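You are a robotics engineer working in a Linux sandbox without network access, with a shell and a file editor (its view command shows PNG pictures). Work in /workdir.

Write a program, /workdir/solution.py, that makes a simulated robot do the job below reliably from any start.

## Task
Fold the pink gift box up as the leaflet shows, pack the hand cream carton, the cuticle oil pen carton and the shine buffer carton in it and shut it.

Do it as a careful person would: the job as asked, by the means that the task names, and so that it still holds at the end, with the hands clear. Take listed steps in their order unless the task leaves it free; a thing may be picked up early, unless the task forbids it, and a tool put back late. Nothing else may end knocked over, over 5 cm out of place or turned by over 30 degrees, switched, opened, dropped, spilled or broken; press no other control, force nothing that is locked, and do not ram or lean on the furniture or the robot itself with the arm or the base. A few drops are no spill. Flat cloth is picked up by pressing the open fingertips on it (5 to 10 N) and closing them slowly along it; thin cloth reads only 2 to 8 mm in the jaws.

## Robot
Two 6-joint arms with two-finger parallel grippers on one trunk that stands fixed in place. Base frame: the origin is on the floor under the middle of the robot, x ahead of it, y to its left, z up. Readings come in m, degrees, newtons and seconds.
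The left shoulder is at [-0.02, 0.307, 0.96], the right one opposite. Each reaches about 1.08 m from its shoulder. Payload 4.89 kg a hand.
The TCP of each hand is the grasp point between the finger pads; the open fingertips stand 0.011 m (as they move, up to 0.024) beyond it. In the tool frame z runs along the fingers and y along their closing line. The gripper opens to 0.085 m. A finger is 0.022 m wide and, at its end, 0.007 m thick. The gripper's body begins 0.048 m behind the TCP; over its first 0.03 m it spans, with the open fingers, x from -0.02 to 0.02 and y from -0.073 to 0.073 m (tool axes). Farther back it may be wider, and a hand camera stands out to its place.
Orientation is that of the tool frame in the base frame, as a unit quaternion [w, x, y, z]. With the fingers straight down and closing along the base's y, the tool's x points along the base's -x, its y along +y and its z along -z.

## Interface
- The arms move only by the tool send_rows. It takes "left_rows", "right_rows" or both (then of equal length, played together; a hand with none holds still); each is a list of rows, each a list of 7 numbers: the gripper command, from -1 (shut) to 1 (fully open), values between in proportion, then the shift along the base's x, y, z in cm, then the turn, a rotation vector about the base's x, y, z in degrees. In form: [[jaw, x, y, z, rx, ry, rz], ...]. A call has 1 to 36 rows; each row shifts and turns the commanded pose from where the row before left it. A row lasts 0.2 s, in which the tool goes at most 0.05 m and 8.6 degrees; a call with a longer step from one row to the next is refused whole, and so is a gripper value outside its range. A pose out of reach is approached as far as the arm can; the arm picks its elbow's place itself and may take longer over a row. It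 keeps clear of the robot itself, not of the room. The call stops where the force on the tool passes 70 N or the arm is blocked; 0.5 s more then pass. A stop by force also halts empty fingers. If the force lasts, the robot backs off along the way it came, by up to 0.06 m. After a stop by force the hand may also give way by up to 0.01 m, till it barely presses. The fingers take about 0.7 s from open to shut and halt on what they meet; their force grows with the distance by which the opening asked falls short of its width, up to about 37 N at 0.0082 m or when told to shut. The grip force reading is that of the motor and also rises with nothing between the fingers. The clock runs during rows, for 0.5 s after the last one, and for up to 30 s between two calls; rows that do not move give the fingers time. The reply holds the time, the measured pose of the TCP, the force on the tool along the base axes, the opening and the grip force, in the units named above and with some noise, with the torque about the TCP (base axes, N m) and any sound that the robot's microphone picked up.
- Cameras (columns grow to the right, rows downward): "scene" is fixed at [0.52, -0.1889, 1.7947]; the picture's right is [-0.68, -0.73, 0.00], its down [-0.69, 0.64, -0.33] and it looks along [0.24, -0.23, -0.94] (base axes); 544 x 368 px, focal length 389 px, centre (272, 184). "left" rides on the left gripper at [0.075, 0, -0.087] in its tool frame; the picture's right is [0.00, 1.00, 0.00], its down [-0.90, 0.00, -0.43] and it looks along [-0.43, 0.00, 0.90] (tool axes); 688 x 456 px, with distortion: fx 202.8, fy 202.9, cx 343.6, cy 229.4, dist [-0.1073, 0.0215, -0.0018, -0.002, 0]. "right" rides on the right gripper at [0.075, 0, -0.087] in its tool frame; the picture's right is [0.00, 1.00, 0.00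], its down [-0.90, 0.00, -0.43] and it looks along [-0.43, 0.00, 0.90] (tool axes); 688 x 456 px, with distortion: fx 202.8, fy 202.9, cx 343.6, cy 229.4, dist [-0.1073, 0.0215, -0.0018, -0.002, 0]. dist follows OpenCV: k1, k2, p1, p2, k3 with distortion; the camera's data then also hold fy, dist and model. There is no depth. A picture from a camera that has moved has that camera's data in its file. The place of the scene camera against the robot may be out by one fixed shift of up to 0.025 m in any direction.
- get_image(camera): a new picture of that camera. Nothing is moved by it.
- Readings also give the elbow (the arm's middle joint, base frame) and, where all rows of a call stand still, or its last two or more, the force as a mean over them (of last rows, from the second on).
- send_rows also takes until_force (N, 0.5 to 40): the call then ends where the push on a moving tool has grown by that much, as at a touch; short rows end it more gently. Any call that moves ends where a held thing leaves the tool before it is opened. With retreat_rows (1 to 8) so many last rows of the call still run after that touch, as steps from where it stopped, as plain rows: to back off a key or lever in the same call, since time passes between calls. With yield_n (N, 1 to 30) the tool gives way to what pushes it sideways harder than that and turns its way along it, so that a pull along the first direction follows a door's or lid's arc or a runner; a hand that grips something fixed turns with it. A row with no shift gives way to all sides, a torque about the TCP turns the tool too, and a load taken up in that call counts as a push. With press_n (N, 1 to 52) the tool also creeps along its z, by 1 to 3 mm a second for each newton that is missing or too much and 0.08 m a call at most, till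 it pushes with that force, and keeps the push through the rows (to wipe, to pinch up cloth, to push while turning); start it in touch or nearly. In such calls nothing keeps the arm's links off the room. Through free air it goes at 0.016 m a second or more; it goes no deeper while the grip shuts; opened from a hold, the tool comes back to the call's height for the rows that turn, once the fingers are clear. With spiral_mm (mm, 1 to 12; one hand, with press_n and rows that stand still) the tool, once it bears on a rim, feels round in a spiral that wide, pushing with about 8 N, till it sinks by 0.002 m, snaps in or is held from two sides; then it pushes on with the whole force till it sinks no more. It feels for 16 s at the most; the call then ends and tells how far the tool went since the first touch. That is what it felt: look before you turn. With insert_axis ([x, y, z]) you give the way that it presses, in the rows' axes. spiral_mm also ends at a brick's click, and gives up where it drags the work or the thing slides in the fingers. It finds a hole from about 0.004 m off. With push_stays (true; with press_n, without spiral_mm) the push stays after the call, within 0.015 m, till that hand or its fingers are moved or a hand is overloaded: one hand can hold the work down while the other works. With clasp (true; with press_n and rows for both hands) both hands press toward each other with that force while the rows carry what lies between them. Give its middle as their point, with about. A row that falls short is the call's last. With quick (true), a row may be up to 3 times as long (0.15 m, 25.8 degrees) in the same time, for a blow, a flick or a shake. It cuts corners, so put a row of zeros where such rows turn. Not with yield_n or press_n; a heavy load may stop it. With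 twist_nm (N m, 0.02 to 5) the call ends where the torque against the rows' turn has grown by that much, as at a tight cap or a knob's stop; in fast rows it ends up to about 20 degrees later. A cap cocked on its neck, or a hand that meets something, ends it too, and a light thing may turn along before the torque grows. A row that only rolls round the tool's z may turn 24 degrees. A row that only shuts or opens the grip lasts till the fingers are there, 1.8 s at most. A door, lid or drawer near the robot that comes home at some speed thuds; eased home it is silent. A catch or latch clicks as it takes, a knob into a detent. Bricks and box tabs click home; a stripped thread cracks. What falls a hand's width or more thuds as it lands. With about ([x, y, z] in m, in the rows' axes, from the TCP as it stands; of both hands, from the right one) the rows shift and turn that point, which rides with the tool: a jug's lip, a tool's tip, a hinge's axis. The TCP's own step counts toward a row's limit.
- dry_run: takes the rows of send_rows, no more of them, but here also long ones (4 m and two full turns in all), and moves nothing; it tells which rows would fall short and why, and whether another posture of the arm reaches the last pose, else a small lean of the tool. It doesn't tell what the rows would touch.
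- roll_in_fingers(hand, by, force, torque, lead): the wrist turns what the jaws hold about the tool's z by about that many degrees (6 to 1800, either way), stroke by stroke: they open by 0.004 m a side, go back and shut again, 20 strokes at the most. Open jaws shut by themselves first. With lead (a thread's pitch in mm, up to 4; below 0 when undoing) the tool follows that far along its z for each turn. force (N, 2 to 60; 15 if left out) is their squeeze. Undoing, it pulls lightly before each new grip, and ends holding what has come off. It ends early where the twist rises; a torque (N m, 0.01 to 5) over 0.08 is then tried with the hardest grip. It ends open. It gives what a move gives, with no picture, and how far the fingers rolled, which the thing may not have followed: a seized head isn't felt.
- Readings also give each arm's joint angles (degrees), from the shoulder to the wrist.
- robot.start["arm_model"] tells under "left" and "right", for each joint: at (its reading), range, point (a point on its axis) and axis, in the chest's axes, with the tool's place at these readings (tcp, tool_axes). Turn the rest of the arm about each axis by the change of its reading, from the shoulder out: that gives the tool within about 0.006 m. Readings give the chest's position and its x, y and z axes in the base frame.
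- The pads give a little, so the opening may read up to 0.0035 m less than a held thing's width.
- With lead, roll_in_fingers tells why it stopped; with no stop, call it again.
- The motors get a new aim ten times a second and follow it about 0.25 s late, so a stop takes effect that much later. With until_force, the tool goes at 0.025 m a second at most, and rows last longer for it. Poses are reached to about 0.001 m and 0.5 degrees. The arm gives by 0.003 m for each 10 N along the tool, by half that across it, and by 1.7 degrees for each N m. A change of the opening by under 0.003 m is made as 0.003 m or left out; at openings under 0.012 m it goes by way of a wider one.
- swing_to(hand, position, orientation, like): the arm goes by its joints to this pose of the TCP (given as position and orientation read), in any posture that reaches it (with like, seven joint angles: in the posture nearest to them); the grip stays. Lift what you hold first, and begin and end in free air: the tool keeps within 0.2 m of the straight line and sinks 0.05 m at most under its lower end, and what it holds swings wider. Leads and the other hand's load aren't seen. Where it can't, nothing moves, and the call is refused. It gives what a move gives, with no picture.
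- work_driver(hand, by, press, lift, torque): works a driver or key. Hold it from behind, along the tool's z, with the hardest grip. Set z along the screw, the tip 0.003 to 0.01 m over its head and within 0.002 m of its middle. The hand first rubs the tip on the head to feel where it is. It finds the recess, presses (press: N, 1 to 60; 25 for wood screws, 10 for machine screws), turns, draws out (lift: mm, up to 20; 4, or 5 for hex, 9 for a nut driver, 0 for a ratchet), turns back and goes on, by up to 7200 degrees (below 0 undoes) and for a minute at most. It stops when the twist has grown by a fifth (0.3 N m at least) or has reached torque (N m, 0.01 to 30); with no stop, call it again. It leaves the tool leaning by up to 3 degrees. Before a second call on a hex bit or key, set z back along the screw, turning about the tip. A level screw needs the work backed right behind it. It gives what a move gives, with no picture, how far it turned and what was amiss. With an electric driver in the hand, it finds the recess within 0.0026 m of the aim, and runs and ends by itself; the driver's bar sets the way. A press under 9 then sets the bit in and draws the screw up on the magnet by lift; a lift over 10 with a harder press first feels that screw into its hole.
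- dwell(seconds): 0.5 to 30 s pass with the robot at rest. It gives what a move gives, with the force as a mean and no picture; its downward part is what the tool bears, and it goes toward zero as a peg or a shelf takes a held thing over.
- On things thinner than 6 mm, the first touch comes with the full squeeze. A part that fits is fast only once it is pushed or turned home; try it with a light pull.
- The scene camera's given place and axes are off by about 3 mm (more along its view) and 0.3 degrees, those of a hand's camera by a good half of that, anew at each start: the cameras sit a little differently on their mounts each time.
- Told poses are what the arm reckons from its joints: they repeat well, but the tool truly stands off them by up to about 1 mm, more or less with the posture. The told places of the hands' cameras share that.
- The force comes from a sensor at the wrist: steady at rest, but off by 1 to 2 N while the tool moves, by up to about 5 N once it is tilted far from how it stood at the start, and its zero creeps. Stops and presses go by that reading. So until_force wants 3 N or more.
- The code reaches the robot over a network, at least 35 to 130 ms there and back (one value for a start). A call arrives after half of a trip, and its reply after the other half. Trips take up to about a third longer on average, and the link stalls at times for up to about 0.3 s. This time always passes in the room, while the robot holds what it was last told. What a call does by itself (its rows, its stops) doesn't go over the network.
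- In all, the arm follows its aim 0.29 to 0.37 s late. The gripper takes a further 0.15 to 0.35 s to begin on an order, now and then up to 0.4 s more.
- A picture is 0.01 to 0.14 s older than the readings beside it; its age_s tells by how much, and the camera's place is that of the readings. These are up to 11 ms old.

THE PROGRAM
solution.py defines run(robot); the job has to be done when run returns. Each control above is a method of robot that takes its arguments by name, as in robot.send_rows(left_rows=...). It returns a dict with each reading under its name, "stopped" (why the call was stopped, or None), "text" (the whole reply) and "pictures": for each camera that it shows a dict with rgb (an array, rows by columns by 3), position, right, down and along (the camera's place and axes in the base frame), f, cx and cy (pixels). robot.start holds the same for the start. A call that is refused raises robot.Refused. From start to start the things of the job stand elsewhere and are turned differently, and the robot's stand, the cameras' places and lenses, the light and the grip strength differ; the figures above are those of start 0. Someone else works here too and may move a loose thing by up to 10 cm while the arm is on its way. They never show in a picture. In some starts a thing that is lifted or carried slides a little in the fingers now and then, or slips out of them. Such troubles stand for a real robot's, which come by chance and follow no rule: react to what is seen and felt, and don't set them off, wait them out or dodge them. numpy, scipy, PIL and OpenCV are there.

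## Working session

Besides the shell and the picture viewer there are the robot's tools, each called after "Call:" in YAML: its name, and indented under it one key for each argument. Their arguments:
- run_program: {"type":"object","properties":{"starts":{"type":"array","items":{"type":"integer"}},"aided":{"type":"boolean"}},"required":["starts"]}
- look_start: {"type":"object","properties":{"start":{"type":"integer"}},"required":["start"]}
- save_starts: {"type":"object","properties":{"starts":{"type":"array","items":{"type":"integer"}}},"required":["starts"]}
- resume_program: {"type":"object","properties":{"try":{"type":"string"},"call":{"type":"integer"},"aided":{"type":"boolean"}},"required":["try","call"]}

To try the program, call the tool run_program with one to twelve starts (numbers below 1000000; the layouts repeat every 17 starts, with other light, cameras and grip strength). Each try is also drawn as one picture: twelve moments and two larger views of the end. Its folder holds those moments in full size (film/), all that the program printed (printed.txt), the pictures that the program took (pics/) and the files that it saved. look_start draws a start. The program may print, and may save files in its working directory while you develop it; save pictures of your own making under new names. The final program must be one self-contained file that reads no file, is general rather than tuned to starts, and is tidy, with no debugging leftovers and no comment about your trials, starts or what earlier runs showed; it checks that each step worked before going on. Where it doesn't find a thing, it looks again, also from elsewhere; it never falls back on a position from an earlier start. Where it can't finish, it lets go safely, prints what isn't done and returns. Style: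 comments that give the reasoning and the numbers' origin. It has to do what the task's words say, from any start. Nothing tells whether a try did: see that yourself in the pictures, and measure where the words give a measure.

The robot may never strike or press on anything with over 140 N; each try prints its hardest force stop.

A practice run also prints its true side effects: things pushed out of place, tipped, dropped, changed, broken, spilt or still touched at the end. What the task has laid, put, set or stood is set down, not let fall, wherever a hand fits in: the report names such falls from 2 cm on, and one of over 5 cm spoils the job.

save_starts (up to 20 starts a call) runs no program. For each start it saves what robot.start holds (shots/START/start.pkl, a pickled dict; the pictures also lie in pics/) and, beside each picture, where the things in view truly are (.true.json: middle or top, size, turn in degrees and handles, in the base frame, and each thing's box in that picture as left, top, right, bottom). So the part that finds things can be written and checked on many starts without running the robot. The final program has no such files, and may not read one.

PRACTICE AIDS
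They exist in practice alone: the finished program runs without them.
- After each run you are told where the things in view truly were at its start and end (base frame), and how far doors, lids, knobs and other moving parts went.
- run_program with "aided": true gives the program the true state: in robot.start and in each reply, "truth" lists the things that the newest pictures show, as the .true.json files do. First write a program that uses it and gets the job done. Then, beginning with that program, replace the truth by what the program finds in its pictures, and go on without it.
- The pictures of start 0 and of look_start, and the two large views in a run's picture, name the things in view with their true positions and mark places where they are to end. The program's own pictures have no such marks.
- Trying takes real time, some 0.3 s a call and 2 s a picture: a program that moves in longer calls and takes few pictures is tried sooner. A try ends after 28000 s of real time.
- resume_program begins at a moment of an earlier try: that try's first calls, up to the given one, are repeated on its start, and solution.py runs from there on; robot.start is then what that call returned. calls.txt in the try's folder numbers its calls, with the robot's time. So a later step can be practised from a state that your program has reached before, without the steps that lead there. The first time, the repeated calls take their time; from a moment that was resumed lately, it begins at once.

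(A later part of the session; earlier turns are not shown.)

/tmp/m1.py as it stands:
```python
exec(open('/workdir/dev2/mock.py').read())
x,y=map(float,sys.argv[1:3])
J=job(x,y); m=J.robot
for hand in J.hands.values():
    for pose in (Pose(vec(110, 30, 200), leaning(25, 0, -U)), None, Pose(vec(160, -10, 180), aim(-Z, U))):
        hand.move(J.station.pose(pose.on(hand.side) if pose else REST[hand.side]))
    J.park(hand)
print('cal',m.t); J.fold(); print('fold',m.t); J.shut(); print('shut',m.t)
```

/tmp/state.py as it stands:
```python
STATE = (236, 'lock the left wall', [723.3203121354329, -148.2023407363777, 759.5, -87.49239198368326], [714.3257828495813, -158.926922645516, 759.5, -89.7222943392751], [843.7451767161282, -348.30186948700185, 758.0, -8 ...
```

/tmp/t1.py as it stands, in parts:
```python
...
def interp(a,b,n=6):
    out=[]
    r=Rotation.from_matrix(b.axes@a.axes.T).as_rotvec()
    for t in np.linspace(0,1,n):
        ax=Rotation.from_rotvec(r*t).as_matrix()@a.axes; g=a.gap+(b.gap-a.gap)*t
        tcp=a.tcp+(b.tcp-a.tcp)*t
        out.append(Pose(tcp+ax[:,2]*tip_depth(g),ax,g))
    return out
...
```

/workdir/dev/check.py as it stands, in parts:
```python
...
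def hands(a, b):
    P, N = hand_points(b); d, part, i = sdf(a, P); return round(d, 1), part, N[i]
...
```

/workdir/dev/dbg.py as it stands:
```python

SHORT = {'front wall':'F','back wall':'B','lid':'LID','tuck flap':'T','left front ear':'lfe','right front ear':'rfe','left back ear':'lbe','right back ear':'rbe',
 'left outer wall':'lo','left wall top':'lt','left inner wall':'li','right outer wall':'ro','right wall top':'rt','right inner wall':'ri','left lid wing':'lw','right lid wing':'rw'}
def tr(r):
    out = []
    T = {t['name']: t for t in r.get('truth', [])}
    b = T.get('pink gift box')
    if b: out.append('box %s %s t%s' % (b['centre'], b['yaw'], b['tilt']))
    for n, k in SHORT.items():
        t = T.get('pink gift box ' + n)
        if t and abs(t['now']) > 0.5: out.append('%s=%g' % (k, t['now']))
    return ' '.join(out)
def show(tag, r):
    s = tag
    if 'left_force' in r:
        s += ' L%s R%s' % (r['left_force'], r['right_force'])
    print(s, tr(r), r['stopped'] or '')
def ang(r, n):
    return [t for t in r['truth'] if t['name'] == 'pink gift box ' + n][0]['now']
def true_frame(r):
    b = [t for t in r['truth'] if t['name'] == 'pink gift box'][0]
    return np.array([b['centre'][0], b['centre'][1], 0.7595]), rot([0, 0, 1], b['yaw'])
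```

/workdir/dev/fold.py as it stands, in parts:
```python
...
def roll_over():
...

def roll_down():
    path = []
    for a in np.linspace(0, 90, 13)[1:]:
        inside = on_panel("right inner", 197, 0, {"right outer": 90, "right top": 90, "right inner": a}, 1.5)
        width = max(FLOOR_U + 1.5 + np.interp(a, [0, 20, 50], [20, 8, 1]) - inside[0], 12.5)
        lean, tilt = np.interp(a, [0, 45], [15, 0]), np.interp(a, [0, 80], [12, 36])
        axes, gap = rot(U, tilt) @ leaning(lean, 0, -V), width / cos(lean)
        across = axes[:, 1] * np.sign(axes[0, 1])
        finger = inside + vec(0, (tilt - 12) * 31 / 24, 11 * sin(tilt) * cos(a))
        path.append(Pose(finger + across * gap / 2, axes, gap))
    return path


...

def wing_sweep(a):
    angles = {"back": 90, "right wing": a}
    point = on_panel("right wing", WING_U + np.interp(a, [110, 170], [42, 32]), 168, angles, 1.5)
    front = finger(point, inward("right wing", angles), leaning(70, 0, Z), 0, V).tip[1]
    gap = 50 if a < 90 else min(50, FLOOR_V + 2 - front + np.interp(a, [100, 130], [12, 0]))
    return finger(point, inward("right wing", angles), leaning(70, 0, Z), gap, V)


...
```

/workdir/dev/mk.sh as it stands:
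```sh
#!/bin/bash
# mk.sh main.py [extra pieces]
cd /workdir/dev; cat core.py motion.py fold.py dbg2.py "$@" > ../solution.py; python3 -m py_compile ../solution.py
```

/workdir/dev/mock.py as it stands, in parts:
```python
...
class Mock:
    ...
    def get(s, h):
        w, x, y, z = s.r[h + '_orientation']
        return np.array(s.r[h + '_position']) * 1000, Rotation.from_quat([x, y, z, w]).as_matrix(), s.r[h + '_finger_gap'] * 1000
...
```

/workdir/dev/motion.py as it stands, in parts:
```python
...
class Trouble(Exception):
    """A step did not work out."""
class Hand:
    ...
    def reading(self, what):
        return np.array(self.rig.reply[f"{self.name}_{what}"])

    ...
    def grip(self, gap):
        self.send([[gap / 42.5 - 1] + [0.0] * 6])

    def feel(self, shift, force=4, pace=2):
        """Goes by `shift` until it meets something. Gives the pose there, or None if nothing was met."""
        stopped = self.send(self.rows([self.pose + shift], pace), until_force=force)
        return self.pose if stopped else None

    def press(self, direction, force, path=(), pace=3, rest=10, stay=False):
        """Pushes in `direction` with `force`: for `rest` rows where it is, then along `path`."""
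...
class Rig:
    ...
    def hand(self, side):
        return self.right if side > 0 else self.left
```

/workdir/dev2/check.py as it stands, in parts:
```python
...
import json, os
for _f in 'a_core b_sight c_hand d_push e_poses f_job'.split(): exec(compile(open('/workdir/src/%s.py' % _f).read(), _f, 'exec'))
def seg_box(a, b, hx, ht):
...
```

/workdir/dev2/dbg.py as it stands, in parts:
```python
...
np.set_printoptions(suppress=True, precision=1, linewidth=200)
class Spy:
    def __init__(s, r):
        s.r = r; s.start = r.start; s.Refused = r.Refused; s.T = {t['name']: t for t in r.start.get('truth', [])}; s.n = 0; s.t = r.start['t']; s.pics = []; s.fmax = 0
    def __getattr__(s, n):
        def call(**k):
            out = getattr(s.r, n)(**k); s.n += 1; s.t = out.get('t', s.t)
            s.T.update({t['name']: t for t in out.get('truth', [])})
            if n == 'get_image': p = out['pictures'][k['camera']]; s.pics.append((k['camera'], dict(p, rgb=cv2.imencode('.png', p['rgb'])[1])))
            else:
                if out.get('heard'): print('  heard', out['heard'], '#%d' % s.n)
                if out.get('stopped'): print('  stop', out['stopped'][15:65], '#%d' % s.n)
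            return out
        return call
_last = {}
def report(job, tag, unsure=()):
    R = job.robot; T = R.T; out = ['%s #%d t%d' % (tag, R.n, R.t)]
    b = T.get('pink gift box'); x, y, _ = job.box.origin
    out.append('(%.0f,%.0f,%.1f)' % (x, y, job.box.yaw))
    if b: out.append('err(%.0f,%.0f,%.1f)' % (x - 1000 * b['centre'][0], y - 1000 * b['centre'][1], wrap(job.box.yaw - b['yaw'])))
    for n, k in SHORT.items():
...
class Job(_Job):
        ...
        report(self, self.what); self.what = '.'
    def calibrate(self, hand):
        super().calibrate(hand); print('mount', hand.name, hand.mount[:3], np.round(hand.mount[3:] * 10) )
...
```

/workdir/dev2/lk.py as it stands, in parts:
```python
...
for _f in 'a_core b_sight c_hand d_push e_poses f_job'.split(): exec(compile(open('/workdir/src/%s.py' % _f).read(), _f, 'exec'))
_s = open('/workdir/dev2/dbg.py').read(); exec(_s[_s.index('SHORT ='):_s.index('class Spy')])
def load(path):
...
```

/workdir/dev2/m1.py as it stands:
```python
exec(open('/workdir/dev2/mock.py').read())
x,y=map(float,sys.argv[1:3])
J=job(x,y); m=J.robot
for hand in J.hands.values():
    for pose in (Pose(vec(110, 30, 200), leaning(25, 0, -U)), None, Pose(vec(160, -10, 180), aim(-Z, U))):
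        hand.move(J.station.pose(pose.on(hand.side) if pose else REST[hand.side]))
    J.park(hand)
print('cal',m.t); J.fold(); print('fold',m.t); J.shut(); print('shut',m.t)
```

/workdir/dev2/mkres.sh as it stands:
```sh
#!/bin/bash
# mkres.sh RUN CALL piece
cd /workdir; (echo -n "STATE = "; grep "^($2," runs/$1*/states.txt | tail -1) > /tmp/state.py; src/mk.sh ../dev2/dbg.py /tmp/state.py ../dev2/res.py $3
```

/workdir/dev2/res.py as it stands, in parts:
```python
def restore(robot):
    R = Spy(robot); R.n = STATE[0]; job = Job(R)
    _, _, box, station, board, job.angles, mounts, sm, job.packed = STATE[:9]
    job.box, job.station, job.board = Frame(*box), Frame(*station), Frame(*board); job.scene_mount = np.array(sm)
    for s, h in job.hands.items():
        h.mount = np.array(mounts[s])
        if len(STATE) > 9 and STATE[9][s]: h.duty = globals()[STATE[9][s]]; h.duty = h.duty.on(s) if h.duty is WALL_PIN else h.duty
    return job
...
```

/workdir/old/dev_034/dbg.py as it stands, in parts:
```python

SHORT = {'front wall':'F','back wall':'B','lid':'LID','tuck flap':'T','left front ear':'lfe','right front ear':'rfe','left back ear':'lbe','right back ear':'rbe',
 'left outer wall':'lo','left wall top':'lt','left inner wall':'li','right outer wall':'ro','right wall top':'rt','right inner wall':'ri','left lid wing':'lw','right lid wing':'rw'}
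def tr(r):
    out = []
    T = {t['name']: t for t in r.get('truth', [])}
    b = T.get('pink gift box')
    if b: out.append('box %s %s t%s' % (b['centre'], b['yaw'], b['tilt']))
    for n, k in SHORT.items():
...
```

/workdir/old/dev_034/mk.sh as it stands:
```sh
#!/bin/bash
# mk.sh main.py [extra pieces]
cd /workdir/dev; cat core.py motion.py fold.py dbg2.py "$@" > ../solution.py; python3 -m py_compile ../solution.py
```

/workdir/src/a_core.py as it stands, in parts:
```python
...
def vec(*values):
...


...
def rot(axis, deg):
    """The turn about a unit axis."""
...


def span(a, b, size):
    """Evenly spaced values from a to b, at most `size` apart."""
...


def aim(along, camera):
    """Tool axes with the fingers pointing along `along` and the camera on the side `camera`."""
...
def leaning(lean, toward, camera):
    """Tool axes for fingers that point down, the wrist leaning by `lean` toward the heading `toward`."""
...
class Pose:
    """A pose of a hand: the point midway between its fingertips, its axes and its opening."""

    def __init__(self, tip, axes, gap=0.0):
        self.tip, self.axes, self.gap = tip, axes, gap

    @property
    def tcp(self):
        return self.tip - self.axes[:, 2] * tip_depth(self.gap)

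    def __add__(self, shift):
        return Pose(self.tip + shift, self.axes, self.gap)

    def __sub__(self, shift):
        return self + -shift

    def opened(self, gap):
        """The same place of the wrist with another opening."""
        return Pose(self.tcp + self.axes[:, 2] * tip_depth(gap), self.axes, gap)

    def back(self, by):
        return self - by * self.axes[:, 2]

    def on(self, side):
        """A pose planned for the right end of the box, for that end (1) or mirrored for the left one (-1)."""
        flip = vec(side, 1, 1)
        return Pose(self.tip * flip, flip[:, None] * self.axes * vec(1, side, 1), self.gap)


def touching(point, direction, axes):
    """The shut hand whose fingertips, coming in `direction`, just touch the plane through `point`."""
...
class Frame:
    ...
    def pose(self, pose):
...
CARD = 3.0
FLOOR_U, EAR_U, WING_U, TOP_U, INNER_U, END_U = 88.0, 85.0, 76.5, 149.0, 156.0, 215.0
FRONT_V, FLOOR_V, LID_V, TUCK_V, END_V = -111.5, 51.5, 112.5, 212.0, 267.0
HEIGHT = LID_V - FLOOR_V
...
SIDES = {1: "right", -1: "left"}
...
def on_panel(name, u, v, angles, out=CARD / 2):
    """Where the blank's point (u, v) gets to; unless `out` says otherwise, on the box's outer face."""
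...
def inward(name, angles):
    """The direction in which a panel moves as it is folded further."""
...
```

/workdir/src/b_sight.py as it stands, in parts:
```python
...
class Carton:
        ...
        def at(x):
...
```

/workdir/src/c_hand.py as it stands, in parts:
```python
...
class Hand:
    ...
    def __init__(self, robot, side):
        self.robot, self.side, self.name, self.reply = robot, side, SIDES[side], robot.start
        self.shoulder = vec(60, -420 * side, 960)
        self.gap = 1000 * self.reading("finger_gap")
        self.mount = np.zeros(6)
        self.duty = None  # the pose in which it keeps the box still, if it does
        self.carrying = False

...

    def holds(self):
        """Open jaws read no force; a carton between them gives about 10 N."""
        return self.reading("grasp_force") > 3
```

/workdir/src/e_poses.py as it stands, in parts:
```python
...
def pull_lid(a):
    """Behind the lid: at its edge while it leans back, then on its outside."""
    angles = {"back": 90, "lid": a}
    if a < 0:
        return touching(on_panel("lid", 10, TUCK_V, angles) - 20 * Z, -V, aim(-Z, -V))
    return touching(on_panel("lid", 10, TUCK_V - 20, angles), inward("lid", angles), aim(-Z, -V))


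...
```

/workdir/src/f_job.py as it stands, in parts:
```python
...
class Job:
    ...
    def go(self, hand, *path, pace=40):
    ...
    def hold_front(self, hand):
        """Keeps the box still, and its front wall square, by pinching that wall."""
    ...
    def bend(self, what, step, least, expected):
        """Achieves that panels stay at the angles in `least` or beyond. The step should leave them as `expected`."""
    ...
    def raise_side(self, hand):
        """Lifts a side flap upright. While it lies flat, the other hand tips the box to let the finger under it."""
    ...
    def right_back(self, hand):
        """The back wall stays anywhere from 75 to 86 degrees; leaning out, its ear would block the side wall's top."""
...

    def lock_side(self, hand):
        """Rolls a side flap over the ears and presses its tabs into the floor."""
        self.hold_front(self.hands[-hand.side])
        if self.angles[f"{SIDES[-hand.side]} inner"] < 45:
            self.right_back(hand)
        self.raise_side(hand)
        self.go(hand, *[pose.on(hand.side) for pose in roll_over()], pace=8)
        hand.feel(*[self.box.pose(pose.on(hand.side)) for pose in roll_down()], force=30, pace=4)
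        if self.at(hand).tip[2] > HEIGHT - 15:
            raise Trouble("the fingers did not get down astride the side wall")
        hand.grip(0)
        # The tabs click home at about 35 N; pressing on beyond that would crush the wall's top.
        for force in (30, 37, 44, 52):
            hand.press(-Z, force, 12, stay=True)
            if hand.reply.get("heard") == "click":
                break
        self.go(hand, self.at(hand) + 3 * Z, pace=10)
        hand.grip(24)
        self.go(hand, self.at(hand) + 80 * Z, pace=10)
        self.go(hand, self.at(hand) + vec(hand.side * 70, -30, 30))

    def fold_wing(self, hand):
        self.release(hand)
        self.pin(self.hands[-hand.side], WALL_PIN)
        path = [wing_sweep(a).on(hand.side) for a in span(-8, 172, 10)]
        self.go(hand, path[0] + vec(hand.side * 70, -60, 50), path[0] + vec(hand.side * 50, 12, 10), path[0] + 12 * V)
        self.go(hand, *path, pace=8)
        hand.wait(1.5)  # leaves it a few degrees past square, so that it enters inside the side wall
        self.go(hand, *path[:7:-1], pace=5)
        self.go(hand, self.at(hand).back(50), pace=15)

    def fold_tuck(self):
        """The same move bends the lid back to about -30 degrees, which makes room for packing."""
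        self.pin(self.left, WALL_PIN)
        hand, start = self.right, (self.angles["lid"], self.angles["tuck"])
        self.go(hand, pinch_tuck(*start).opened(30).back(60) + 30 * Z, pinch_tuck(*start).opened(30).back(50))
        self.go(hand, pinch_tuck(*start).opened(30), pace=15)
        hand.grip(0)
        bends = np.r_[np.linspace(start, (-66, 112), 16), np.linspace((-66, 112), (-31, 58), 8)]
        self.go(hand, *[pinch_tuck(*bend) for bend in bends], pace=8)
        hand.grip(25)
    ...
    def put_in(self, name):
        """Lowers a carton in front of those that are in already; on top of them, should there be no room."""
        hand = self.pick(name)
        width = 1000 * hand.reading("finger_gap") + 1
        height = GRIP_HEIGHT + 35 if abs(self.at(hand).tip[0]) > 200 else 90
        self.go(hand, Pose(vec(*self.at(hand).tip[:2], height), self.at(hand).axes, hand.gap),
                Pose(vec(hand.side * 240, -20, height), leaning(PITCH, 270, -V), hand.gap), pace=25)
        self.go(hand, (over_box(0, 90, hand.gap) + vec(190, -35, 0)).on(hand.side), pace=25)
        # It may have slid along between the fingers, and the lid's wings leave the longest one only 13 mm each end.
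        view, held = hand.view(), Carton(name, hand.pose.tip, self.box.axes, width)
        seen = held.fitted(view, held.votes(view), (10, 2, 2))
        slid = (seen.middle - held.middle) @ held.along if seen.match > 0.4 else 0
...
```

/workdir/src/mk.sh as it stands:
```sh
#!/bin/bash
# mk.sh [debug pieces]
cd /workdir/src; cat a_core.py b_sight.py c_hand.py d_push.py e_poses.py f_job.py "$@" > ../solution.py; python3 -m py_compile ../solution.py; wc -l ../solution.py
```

Call:
resume_program:
  try: "043_start4"
  call: 252
  aided: true

```text
start 4: the program ran to its end; ended at 599 s after 17 calls; force stops 0; side effects: gift front is still touched; gift right side is still touched; gift right roll is still touched; gift right inner is still touched; picture: runs/045_start4/film.png
truly, at the start (base frame, m): pink gift box middle [0.786, -0.369, 0.759], turned -118.0 degrees; hand cream carton middle [0.661, -0.069, 0.767], turned 73.0 degrees; pink gift box inside top [0.79, -0.371, 0.761], turned -118.0 degrees; cuticle oil pen carton middle [0.679, -0.71, 0.766], turned -116.0 degrees; shine buffer carton middle [0.794, -0.724, 0.766], turned -140.0 degrees; pink gift box right inner wall middle [0.7, -0.534, 0.759], turned to -0.0 degrees (shut 90.0, open 0.0); pink gift box right front ear middle [0.665, -0.427, 0.759], turned to -0.0 degrees (shut 90.0, open 0.0); pink gift box right wall top middle [0.715, -0.504, 0.759], turned to -0.0 degrees (shut 90.0, open 0.0); pink gift box right outer wall middle [0.731, -0.474, 0.759], turned to 0.0 degrees (shut 90.0, open 0.0)
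truly, at the end (base frame, m): pink gift box middle [0.725, -0.147, 0.76], turned -86.0 degrees; hand cream carton middle [0.733, 0.27, 0.759], turned -180.0 degrees; pink gift box inside top [0.729, -0.146, 0.762], turned -86.0 degrees; cuticle oil pen carton middle [0.679, -0.71, 0.766], turned -116.0 degrees; shine buffer carton middle [0.794, -0.724, 0.766], turned -140.0 degrees; pink gift box right outer wall middle [0.731, -0.235, 0.79], turned to 90.0 degrees (shut 90.0, open 0.0); pink gift box right inner wall middle [0.73, -0.229, 0.791], turned to 91.8 degrees (shut 90.0, open 0.0); pink gift box right wall top middle [0.73, -0.232, 0.821], turned to 88.7 degrees (shut 90.0, open 0.0); pink gift box right front ear middle [0.701, -0.234, 0.789], turned to 89.5 degrees (shut 90.0, open 0.0); pink gift box left front ear middle [0.691, -0.064, 0.79], turned to 89.4 degrees (shut 90.0, open 0.0); pink gift box front wall middle [0.674, -0.15, 0.79], turned to 89.6 degrees (shut 90.0, open 0.0); pink gift box left wall top middle [0.72, -0.062, 0.822], turned to 81.9 degrees (shut 90.0, open 0.0); pink gift box left inner wall middle [0.72, -0.066, 0.793], turned to 97.4 degrees (shut 90.0, open 0.0); pink gift box left outer wall middle [0.72, -0.059, 0.791], turned to 89.6 degrees (shut 90.0, open 0.0); pink gift box right lid wing middle [0.784, -0.243, 0.87], turned to -0.0 degrees (shut 90.0, open 0.0); pink gift box back wall middle [0.777, -0.144, 0.791], turned to 89.2 degrees (shut 90.0, open 0.0)
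truly, parts that move: pink gift box right inner wall turns from 90 (shut) to 0 (open) degrees: -0 at the start, -0 to 109.2 on the way, 91.8 at the end; pink gift box right front ear turns from 90 (shut) to 0 (open) degrees: -0 at the start, -0 to 90 on the way, 89.5 at the end; pink gift box right wall top turns from 90 (shut) to 0 (open) degrees: -0 at the start, -0 to 88.7 on the way, 88.7 at the end; pink gift box right outer wall turns from 90 (shut) to 0 (open) degrees: 0 at the start, 0 to 90.4 on the way, 90 at the end; pink gift box front wall turns from 90 (shut) to 0 (open) degrees: 89.5 at the start, 87.9 to 90 on the way, 89.6 at the end; pink gift box right back ear turns from 90 (shut) to 0 (open) degrees: 82.1 at the start, 82.1 to 90 on the way, 89.4 at the end; pink gift box back wall turns from 90 (shut) to 0 (open) degrees: 88.4 at the start, 88.4 to 89.2 on the way, 89.2 at the end; pink gift box right lid wing turns from 90 (shut) to 0 (open) degrees: -0 at the start, -0 to -0 on the way, -0 at the end
state r [81.7 30.2 11.1] F [-7.7 -9.  51.1] gap 17.3 ([0.727, -0.149, 0.759], -86.0, 0) 
      F 88 B 89 rfe 89 rbe 89 ro 90 rt 74 ri 98 box [0.727, -0.149, 0.759] -86.0 hold [ 3.7  5.9 -0.6] grip 22.4
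up r [82.1 29.8 11.2] F [-6.2 -4.8 47.9] gap 16.7 ([0.727, -0.149, 0.759], -86.0, 0) 
      F 88 B 89 rfe 89 rbe 89 ro 90 rt 73 ri 100 box [0.727, -0.149, 0.759] -86.0 hold [ 4.1  5.2 -0.8] grip 20.6
open r [82.  29.7 12.2] F [-0.7 -1.4  3.7] gap 18.4 ([0.726, -0.148, 0.76], -87.0, 0) 
      F 89 B 89 rfe 89 rbe 89 ro 89 rt 72 ri 102 box [0.726, -0.148, 0.76] -87.0 hold [ 0.5  0.6 -0.8] grip 0.1
  stop 2 (right hand): the force on the tool changed by a #244
felt r [82.2 29.9 11.8] F [-1.3 -0.5  4.4] gap 18.4 ([0.726, -0.148, 0.76], -87.0, 0) stopped in row 2 (right hand): the force on the tool changed by as much as was asked; the commanded pose now lies on the row's line, as far along as the tool got
      F 89 B 89 rfe 89 rbe 89 ro 89 rt 72 ri 102 box [0.726, -0.148, 0.76] -87.0 hold [ 0.2 -0.6 -0.6] grip 0.0
grip r [83.9 30.2 12.2] F [3.5 1.9 2.1] gap 9.5 ([0.725, -0.147, 0.76], -86.0, 0) 
      F 89 B 89 rfe 90 rbe 89 ro 90 rt 71 ri 109 box [0.725, -0.147, 0.76] -86.0 hold [-2.8 -2.4  0.4] grip 22.7
press 20 r [83.3 30.4 11.5] F [ 4.8 -1.  19.1] gap 9.5 ([0.725, -0.147, 0.76], -86.0, 0) 
      F 90 B 89 rfe 90 rbe 89 ro 90 rt 77 ri 104 box [0.725, -0.147, 0.76] -86.0 hold [-4.1 -1.8  0.4] grip 23.2
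  heard click #250
press 30 r [83.2 30.1 10.2] F [ 1.8 -4.  33.6] gap 9.5 ([0.725, -0.147, 0.76], -86.0, 0) 
      F 90 B 89 rfe 90 rbe 89 ro 90 rt 88 ri 92 box [0.725, -0.147, 0.76] -86.0 hold [-3.3 -1.  -0.2] grip 23.0
```

```bash
cd /workdir; cat > dev2/ed.py <<'EOF'
def sub(f,a,b):
    s=open(f).read(); assert s.count(a)==1,(f,a,s.count(a)); open(f,'w').write(s.replace(a,b))
A,B,C,D,E,F=['/workdir/src/%s.py'%n for n in 'a_core b_sight c_hand d_push e_poses f_job'.split()]
EOF
python3 - <<'EOF'
exec(open('/workdir/dev2/ed.py').read())
s=open(F).read(); i=s.index('    def lock_side'); j=s.index('    def fold_wing')
s=s[:i]+'''    def lock_side(self, hand):
        """Rolls a side flap over the ears and presses its tabs into the floor."""
        self.hold_front(self.hands[-hand.side])
        if self.angles[f"{SIDES[-hand.side]} top"] < 45:
            self.right_back(hand)
        path = roll_down()
        if self.angles[f"{hand.name} top"] < 25:
            self.raise_side(hand)
            self.go(hand, *[pose.on(hand.side) for pose in roll_over()], pace=8)
        else:
            # It has sprung back half rolled: the hand spans it as it lies, and rights it.
            path = path[2:]
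            rise = [with_side(path[0], a).on(hand.side) for a in span(self.angles[f"{hand.name} outer"] - 5, 90, 7)]
            self.go(hand, rise[0].back(70) + 60 * Z, rise[0].back(70))
            self.go(hand, *rise, pace=8)
        hand.feel(*[self.box.pose(pose.on(hand.side)) for pose in path], force=30, pace=4)
        if self.at(hand).tip[2] > HEIGHT - 15:
            raise Trouble("the fingers did not get down astride the side wall")
        for _ in range(4):
            home = self.press_tabs(hand)
            hand.grip(22)
            if home:
                break
            # A finger can jam on the card. Opening frees it, and the next squeeze comes lower down, with more leverage.
            hand.feel(hand.pose + (13 - self.at(hand).tip[2]) * Z, force=8)
        self.go(hand, self.at(hand) + 80 * Z, pace=10)
        self.go(hand, self.at(hand) + vec(hand.side * 70, -30, 30))

    def press_tabs(self, hand):
        """Squeezes a side wall's three layers together and presses on its top. Tells whether the tabs clicked."""
        hand.grip(0)
        if 1000 * hand.reading("finger_gap") > 3 * CARD + 4:
            return False
        # They go home at about 35 N; pressing on beyond that would crush the wall's top.
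        for force in (30, 37, 44, 52):
            if not hand.heard("click"):
                hand.press(-Z, force, 12, stay=True)
        home = hand.heard("click")
        self.go(hand, self.at(hand) + 3 * Z, pace=10)
        return home

'''+s[j:]
open(F,'w').write(s)
sub(C,'''    def holds(self):''','''    def heard(self, sound):
        return sound in (self.reply.get("heard") or "")

    def holds(self):''')
sub(E,'''def wing_sweep(a):''','''def with_side(pose, a):
    """A pose at the upright side wall, turned with that wall down to the angle a."""
    crease, turn = FLOOR_U * U, rot(V, 90 - a)
    return Pose(crease + turn @ (pose.tip - crease), turn @ pose.axes, pose.gap)


def wing_sweep(a):''')
EOF
(timeout 550 python3 dev2/m1.py 795 -135 > /tmp/o1.txt 2>&1 &  timeout 550 python3 dev2/m1.py 775 -215 > /tmp/o2.txt 2>&1; wait); cat /tmp/o1.txt; echo; cat /tmp/o2.txt
```

```text
cal 29.40000000000001
R start_back:360<lift the back wall [elbow, 9]
R start_back:361<lift the back wall [elbow, 13]
R swing:348<start_back:366<lift the back wall [elbow, 13]
L right_back:453<lock_side:460<lock the left wall [box, 1.6, foll1, left wing]
fold 604.2
R lower_lid:627<lower the lid<shut:660 [ik, 15, elbow, 2]
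R lower_lid:628<lower the lid<shut:660 [ik, 13, elbow, 2]
R lower_lid:629<lower the lid<shut:660 [elbow, 2]
R tuck_in:649<shut the lid<shut:661 [box, -4.8, pad-1, tuck]
shut 669.2

cal 29.000000000000007
R start_back:360<lift the back wall [elbow, 17]
L right_back:453<lock_side:460<lock the left wall [box, 1.6, foll1, left wing]
fold 604.4
R tuck_in:649<shut the lid<shut:661 [box, -4.8, pad-1, tuck]
shut 669.4
```

```bash
cd /workdir; python3 - <<'EOF'
exec(open('/workdir/dev2/ed.py').read())
sub(E,'''    """Behind the lid: at its edge while it leans back, then on its outside."""
    angles = {"back": 90, "lid": a}
    if a < 0:
        return touching(on_panel("lid", 10, TUCK_V, angles) - 20 * Z, -V, aim(-Z, -V))
    return touching(on_panel("lid", 10, TUCK_V - 20, angles), inward("lid", angles), aim(-Z, -V))
''','''    """Behind the lid: at its edge while it leans back, then on its outside. The wrist leans for reach."""
    angles, axes = {"back": 90, "lid": a}, leaning(22, 340, -V)
    if a < 0:
        return touching(on_panel("lid", 10, TUCK_V, angles) - 20 * Z, -V, axes)
    return touching(on_panel("lid", 10, TUCK_V - 20, angles), inward("lid", angles), axes)
''')
EOF
cat > /tmp/p.py <<'EOF'

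def run(robot):
    J = restore(robot); hand = J.right
    parts = [f"{hand.name} {part}" for part in ("outer", "top", "inner", "front ear", "back ear")]
    pt = J.press_tabs
    def press_tabs(hand):
        show(J, hand, 'before'); print('     ', ang(J, 'F','B','ro','rt','ri','rfe','rbe')); r = pt(hand); show(J, hand, 'after'); return r
    J.press_tabs = press_tabs
    J.bend(f"lock the {hand.name} wall", lambda: J.lock_side(hand), dict(zip(parts, (76, 50))), dict.fromkeys(parts + ["back"], 90))
EOF
dev2/mkres.sh 043_start4 263 /tmp/p.py
```

```text
1572 ../solution.py
```

Call:
resume_program:
  try: "043_start4"
  call: 263
  aided: true

```text
start 4: the program ran to its end; ended at 735 s after 48 calls; force stops 0; side effects: gift front is still touched; picture: runs/046_start4/film.png
truly, at the start (base frame, m): pink gift box middle [0.786, -0.369, 0.759], turned -118.0 degrees; hand cream carton middle [0.661, -0.069, 0.767], turned 73.0 degrees; pink gift box inside top [0.79, -0.371, 0.761], turned -118.0 degrees; cuticle oil pen carton middle [0.679, -0.71, 0.766], turned -116.0 degrees; shine buffer carton middle [0.794, -0.724, 0.766], turned -140.0 degrees; pink gift box right inner wall middle [0.7, -0.534, 0.759], turned to -0.0 degrees (shut 90.0, open 0.0); pink gift box right front ear middle [0.665, -0.427, 0.759], turned to -0.0 degrees (shut 90.0, open 0.0); pink gift box right wall top middle [0.715, -0.504, 0.759], turned to -0.0 degrees (shut 90.0, open 0.0); pink gift box right outer wall middle [0.731, -0.474, 0.759], turned to 0.0 degrees (shut 90.0, open 0.0)
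truly, at the end (base frame, m): pink gift box middle [0.727, -0.148, 0.76], turned -87.0 degrees; hand cream carton middle [0.733, 0.27, 0.759], turned -180.0 degrees; pink gift box inside top [0.731, -0.148, 0.761], turned -87.0 degrees; cuticle oil pen carton middle [0.679, -0.71, 0.766], turned -116.0 degrees; shine buffer carton middle [0.794, -0.724, 0.766], turned -140.0 degrees; pink gift box front wall middle [0.675, -0.151, 0.79], turned to 89.9 degrees (shut 90.0, open 0.0); pink gift box left wall top middle [0.722, -0.063, 0.821], turned to 81.9 degrees (shut 90.0, open 0.0); pink gift box left inner wall middle [0.722, -0.067, 0.792], turned to 97.4 degrees (shut 90.0, open 0.0); pink gift box left outer wall middle [0.722, -0.06, 0.79], turned to 89.6 degrees (shut 90.0, open 0.0); pink gift box left back ear middle [0.751, -0.061, 0.789], turned to 89.4 degrees (shut 90.0, open 0.0); pink gift box back wall middle [0.778, -0.145, 0.79], turned to 89.4 degrees (shut 90.0, open 0.0); pink gift box left lid wing middle [0.773, -0.046, 0.87], turned to 1.4 degrees (shut 90.0, open 0.0); pink gift box lid middle [0.779, -0.145, 0.87], turned to 0.6 degrees (shut 90.0, open 0.0); pink gift box right front ear middle [0.703, -0.235, 0.789], turned to 89.4 degrees (shut 90.0, open 0.0); pink gift box right inner wall middle [0.731, -0.229, 0.791], turned to 91.9 degrees (shut 90.0, open 0.0); pink gift box right wall top middle [0.732, -0.233, 0.821], turned to 87.4 degrees (shut 90.0, open 0.0)
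truly, parts that move: pink gift box right inner wall turns from 90 (shut) to 0 (open) degrees: -0 at the start, -0 to 110.1 on the way, 91.9 at the end; pink gift box right front ear turns from 90 (shut) to 0 (open) degrees: -0 at the start, -0 to 89.5 on the way, 89.4 at the end; pink gift box right wall top turns from 90 (shut) to 0 (open) degrees: -0 at the start, -0 to 88.3 on the way, 87.4 at the end; pink gift box right outer wall turns from 90 (shut) to 0 (open) degrees: 0 at the start, 0 to 89.9 on the way, 89.5 at the end; pink gift box left front ear turns from 90 (shut) to 0 (open) degrees: 89.4 at the start, 89.4 to 89.5 on the way, 89.5 at the end; pink gift box front wall turns from 90 (shut) to 0 (open) degrees: 88 at the start, 88 to 90.1 on the way, 89.9 at the end; pink gift box left wall top turns from 90 (shut) to 0 (open) degrees: 81.9 at the start, 81.9 to 81.9 on the way, 81.9 at the end; pink gift box left inner wall turns from 90 (shut) to 0 (open) degrees: 97.4 at the start, 97.4 to 97.4 on the way, 97.4 at the end
before r [82.7 30.3 26.8] F [-5.  -1.9 23.6] gap 74.1 ([0.726, -0.149, 0.759], -87.0, 0) 
      F 90 B 86 rfe 88 rbe 118 ro 69 rt 32 ri 85 box [0.726, -0.149, 0.759] -87.0
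after r [83.7 30.4 26.7] F [-2.9 -1.2 22.9] gap 74.1 ([0.726, -0.149, 0.759], -87.0, 0) 
  stop 2 (right hand): the force on the tool changed by a #273
before r [83.6 29.7 31.5] F [-0.9 -1.6  4.5] gap 70.4 ([0.726, -0.148, 0.76], -87.0, 0) stopped in row 2 (right hand): the force on the tool changed by as much as was asked; the commanded pose now lies on the row's line, as far along as the tool got
      F 90 B 88 rfe 88 rbe 103 ro 68 rt 38 ri 80 box [0.726, -0.148, 0.76] -87.0
after r [84.9 29.5 32.5] F [-0.7 -1.   5. ] gap 69.7 ([0.726, -0.148, 0.76], -87.0, 0) 
  stop 3 (right hand): the force on the tool changed by a #277
before r [85.1 29.  33.9] F [ 0.7 -2.5  4. ] gap 66.3 ([0.726, -0.148, 0.76], -87.0, 0) stopped in row 3 (right hand): the force on the tool changed by as much as was asked; the commanded pose now lies on the row's line, as far along as the tool got
      F 90 B 88 rfe 88 rbe 93 ro 68 rt 37 ri 81 box [0.726, -0.148, 0.76] -87.0
after r [85.2 29.4 34.1] F [ 0.8 -2.1  4.5] gap 65.6 ([0.726, -0.148, 0.76], -87.0, 0) 
  stop 3 (right hand): the force on the tool changed by a #281
before r [85.6 29.3 34.6] F [-0.1 -1.2  4.1] gap 64.3 ([0.726, -0.148, 0.76], -87.0, 0) stopped in row 3 (right hand): the force on the tool changed by as much as was asked; the commanded pose now lies on the row's line, as far along as the tool got
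      F 90 B 89 rfe 88 rbe 92 ro 69 rt 37 ri 81 box [0.726, -0.148, 0.76] -87.0
after r [85.2 29.4 35.2] F [ 0.9 -1.8  5.2] gap 63.6 ([0.726, -0.148, 0.76], -87.0, 0) 
  stop 3 (right hand): the force on the tool changed by a #285
lock the right wall #289 t684 (727,-150,-86.8) err(1,-2,0.2) F 90/90 B 88/89 lfe 90 rfe 92/86 lbe 88/89 rbe 85/85 lo 90/90 lt 85/82 li 71/97 ro 50/50 rt 59/36 ri 88/62
. #294 t695 (727,-148,-86.8) err(1,-0,0.2) lfe 90/90 rfe 86/86 rt 53/36 ri 81/62
  stop 14 (right hand): the held thing left the tool; the #300
before r [85.6 31.9 20.1] F [-0.1 -1.3  1.1] gap 12.2 ([0.727, -0.148, 0.76], -87.0, 0) 
      F 90 B 89 rfe 90 rbe 90 ro 90 rt 71 ri 108 box [0.727, -0.148, 0.76] -87.0
  heard click #305
after r [85.2 32.4 12.1] F [-2.9 -3.9 29.7] gap 9.5 ([0.727, -0.148, 0.759], -87.0, 0) 
. #311 t734 (727,-149,-86.6) err(0,-1,0.4) rfe 89/89 rbe 86/89 ro 90/90 rt 87/87 ri 93/92
```

```bash
cd /workdir; python3 - <<'EOF'
exec(open('/workdir/dev2/ed.py').read())
sub(E,'''def roll_down():
    """That finger turns the inner wall down while the other closes in on the outer wall.
''','''def roll_down(slack):
    """That finger turns the inner wall down while the other, at first `slack` away, closes in on the outer wall.
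''')
sub(E,"np.interp(a, [0, 20, 50], [20, 8, 1])","np.interp(a, [0, 20, 50], [slack, 0.4 * slack, 1])")
sub(F,'''        path = roll_down()
        if self.angles[f"{hand.name} top"] < 25:
            self.raise_side(hand)
''','''        if self.angles[f"{hand.name} top"] < 25:
            path = roll_down(20)
            self.raise_side(hand)
''')
sub(F,"            path = path[2:]\n","            path = roll_down(-5)[1:]\n")
sub(F,'''        if self.at(hand).tip[2] > HEIGHT - 15:
''','''        if self.at(hand).tip[2] > HEIGHT - 15 or hand.opening > 35:
''')
sub(F,'''1000 * hand.reading("finger_gap") > 3 * CARD + 4''','''hand.opening > 3 * CARD + 4''')
sub(F,'''width = 1000 * hand.reading("finger_gap") + 1''','''width = hand.opening + 1''')
sub(C,'''        self.gap = 1000 * self.reading("finger_gap")
''','''        self.gap = self.opening  # the opening that was last asked for
''')
sub(C,'''    @property
    def pose(self):''','''    @property
    def opening(self):
        return 1000 * self.reading("finger_gap")

    @property
    def pose(self):''')
EOF
dev2/mkres.sh 043_start4 263 /tmp/p.py
```

```text
1576 ../solution.py
```

Call:
resume_program:
  try: "043_start4"
  call: 263
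  aided: true

```text
start 4: the program ran to its end; ended at 639 s after 15 calls; force stops 0; side effects: gift front is still touched; picture: runs/047_start4/film.png
truly, at the start (base frame, m): pink gift box middle [0.786, -0.369, 0.759], turned -118.0 degrees; hand cream carton middle [0.661, -0.069, 0.767], turned 73.0 degrees; pink gift box inside top [0.79, -0.371, 0.761], turned -118.0 degrees; cuticle oil pen carton middle [0.679, -0.71, 0.766], turned -116.0 degrees; shine buffer carton middle [0.794, -0.724, 0.766], turned -140.0 degrees; pink gift box right inner wall middle [0.7, -0.534, 0.759], turned to -0.0 degrees (shut 90.0, open 0.0); pink gift box right front ear middle [0.665, -0.427, 0.759], turned to -0.0 degrees (shut 90.0, open 0.0); pink gift box right wall top middle [0.715, -0.504, 0.759], turned to -0.0 degrees (shut 90.0, open 0.0); pink gift box right outer wall middle [0.731, -0.474, 0.759], turned to 0.0 degrees (shut 90.0, open 0.0)
truly, at the end (base frame, m): pink gift box middle [0.726, -0.149, 0.76], turned -87.0 degrees; hand cream carton middle [0.733, 0.27, 0.759], turned -180.0 degrees; pink gift box inside top [0.73, -0.149, 0.761], turned -87.0 degrees; cuticle oil pen carton middle [0.679, -0.71, 0.766], turned -116.0 degrees; shine buffer carton middle [0.794, -0.724, 0.766], turned -140.0 degrees; pink gift box front wall middle [0.674, -0.152, 0.79], turned to 89.7 degrees (shut 90.0, open 0.0); pink gift box left wall top middle [0.721, -0.064, 0.821], turned to 81.9 degrees (shut 90.0, open 0.0); pink gift box left inner wall middle [0.722, -0.068, 0.792], turned to 97.4 degrees (shut 90.0, open 0.0); pink gift box left outer wall middle [0.721, -0.06, 0.79], turned to 89.6 degrees (shut 90.0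, open 0.0); pink gift box left back ear middle [0.751, -0.062, 0.789], turned to 89.4 degrees (shut 90.0, open 0.0); pink gift box back wall middle [0.778, -0.146, 0.79], turned to 89.2 degrees (shut 90.0, open 0.0); pink gift box left lid wing middle [0.773, -0.047, 0.87], turned to 1.4 degrees (shut 90.0, open 0.0); pink gift box lid middle [0.778, -0.146, 0.871], turned to 0.6 degrees (shut 90.0, open 0.0); pink gift box right front ear middle [0.701, -0.235, 0.789], turned to 89.4 degrees (shut 90.0, open 0.0); pink gift box right inner wall middle [0.73, -0.23, 0.792], turned to 96.4 degrees (shut 90.0, open 0.0); pink gift box right wall top middle [0.73, -0.234, 0.821], turned to 82.8 degrees (shut 90.0, open 0.0)
truly, parts that move: pink gift box right inner wall turns from 90 (shut) to 0 (open) degrees: -0 at the start, -0 to 109.5 on the way, 96.4 at the end; pink gift box right front ear turns from 90 (shut) to 0 (open) degrees: -0 at the start, -0 to 90 on the way, 89.4 at the end; pink gift box right wall top turns from 90 (shut) to 0 (open) degrees: -0 at the start, -0 to 83 on the way, 82.8 at the end; pink gift box right outer wall turns from 90 (shut) to 0 (open) degrees: 0 at the start, 0 to 90.4 on the way, 89.6 at the end; pink gift box right lid wing turns from 90 (shut) to 0 (open) degrees: -0 at the start, -0 to -0 on the way, -0 at the end; pink gift box left lid wing turns from 90 (shut) to 0 (open) degrees: 1.4 at the start, 1.4 to 1.4 on the way, 1.4 at the end; pink gift box left wall top turns from 90 (shut) to 0 (open) degrees: 81.9 at the start, 81.9 to 81.9 on the way, 81.9 at the end; pink gift box tuck flap turns from 90 (shut) to 0 (open) degrees: 1.1 at the start, 1.1 to 1.1 on the way, 1.1 at the end
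before r [82.3 28.9 24.5] F [-5.9 -7.7 10.8] gap 12.2 ([0.728, -0.147, 0.76], -86.0, 0) 
      F 90 B 89 rfe 90 rbe 89 ro 90 rt 71 ri 105 box [0.728, -0.147, 0.76] -86.0
  heard click #272
after r [83.5 29.4 23. ] F [-1.5 -8.  22.8] gap 9.5 ([0.728, -0.148, 0.76], -86.0, 0) 
lock the right wall #278 t638 (726,-150,-87.0) err(-0,-1,0.0) F 91/90 B 88/89 lfe 90/89 rfe 89/89 lbe 88/89 rbe 90/89 lo 90/90 lt 85/82 li 71/97 ro 91/90 rt 95/83 ri 88/96
```

```bash
cd /workdir; python3 - <<'EOF'
exec(open('/workdir/dev2/ed.py').read())
sub('/workdir/dev2/dbg.py','class Spy:','''class Spy:''')
s=open('/workdir/dev2/dbg.py').read()
s=s.replace("_last = {}\n",'''_last = {}
import builtins as _b
def print(*a):
    with open('log.txt', 'a') as f: _b.print(*a, file=f)
    if 'STATE' in globals() or str(a[0]).startswith(('Trying', 'While', 'Stopped', 'The box', 'lid ', '   ')): _b.print(*a)
''')
s=s.replace("    def calibrate(self, hand):","""    def press_tabs(self, hand):
        g, z = hand.opening, self.at(hand).tip[2]; r = super().press_tabs(hand); print(' tabs gap %.1f z %.0f -> gap %.1f z %.0f' % (g, z, hand.opening, self.at(hand).tip[2]), r); return r
    def calibrate(self, hand):""")
open('/workdir/dev2/dbg.py','w').write(s)
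EOF
src/mk.sh ../dev2/dbg.py
```

```text
1551 ../solution.py
```

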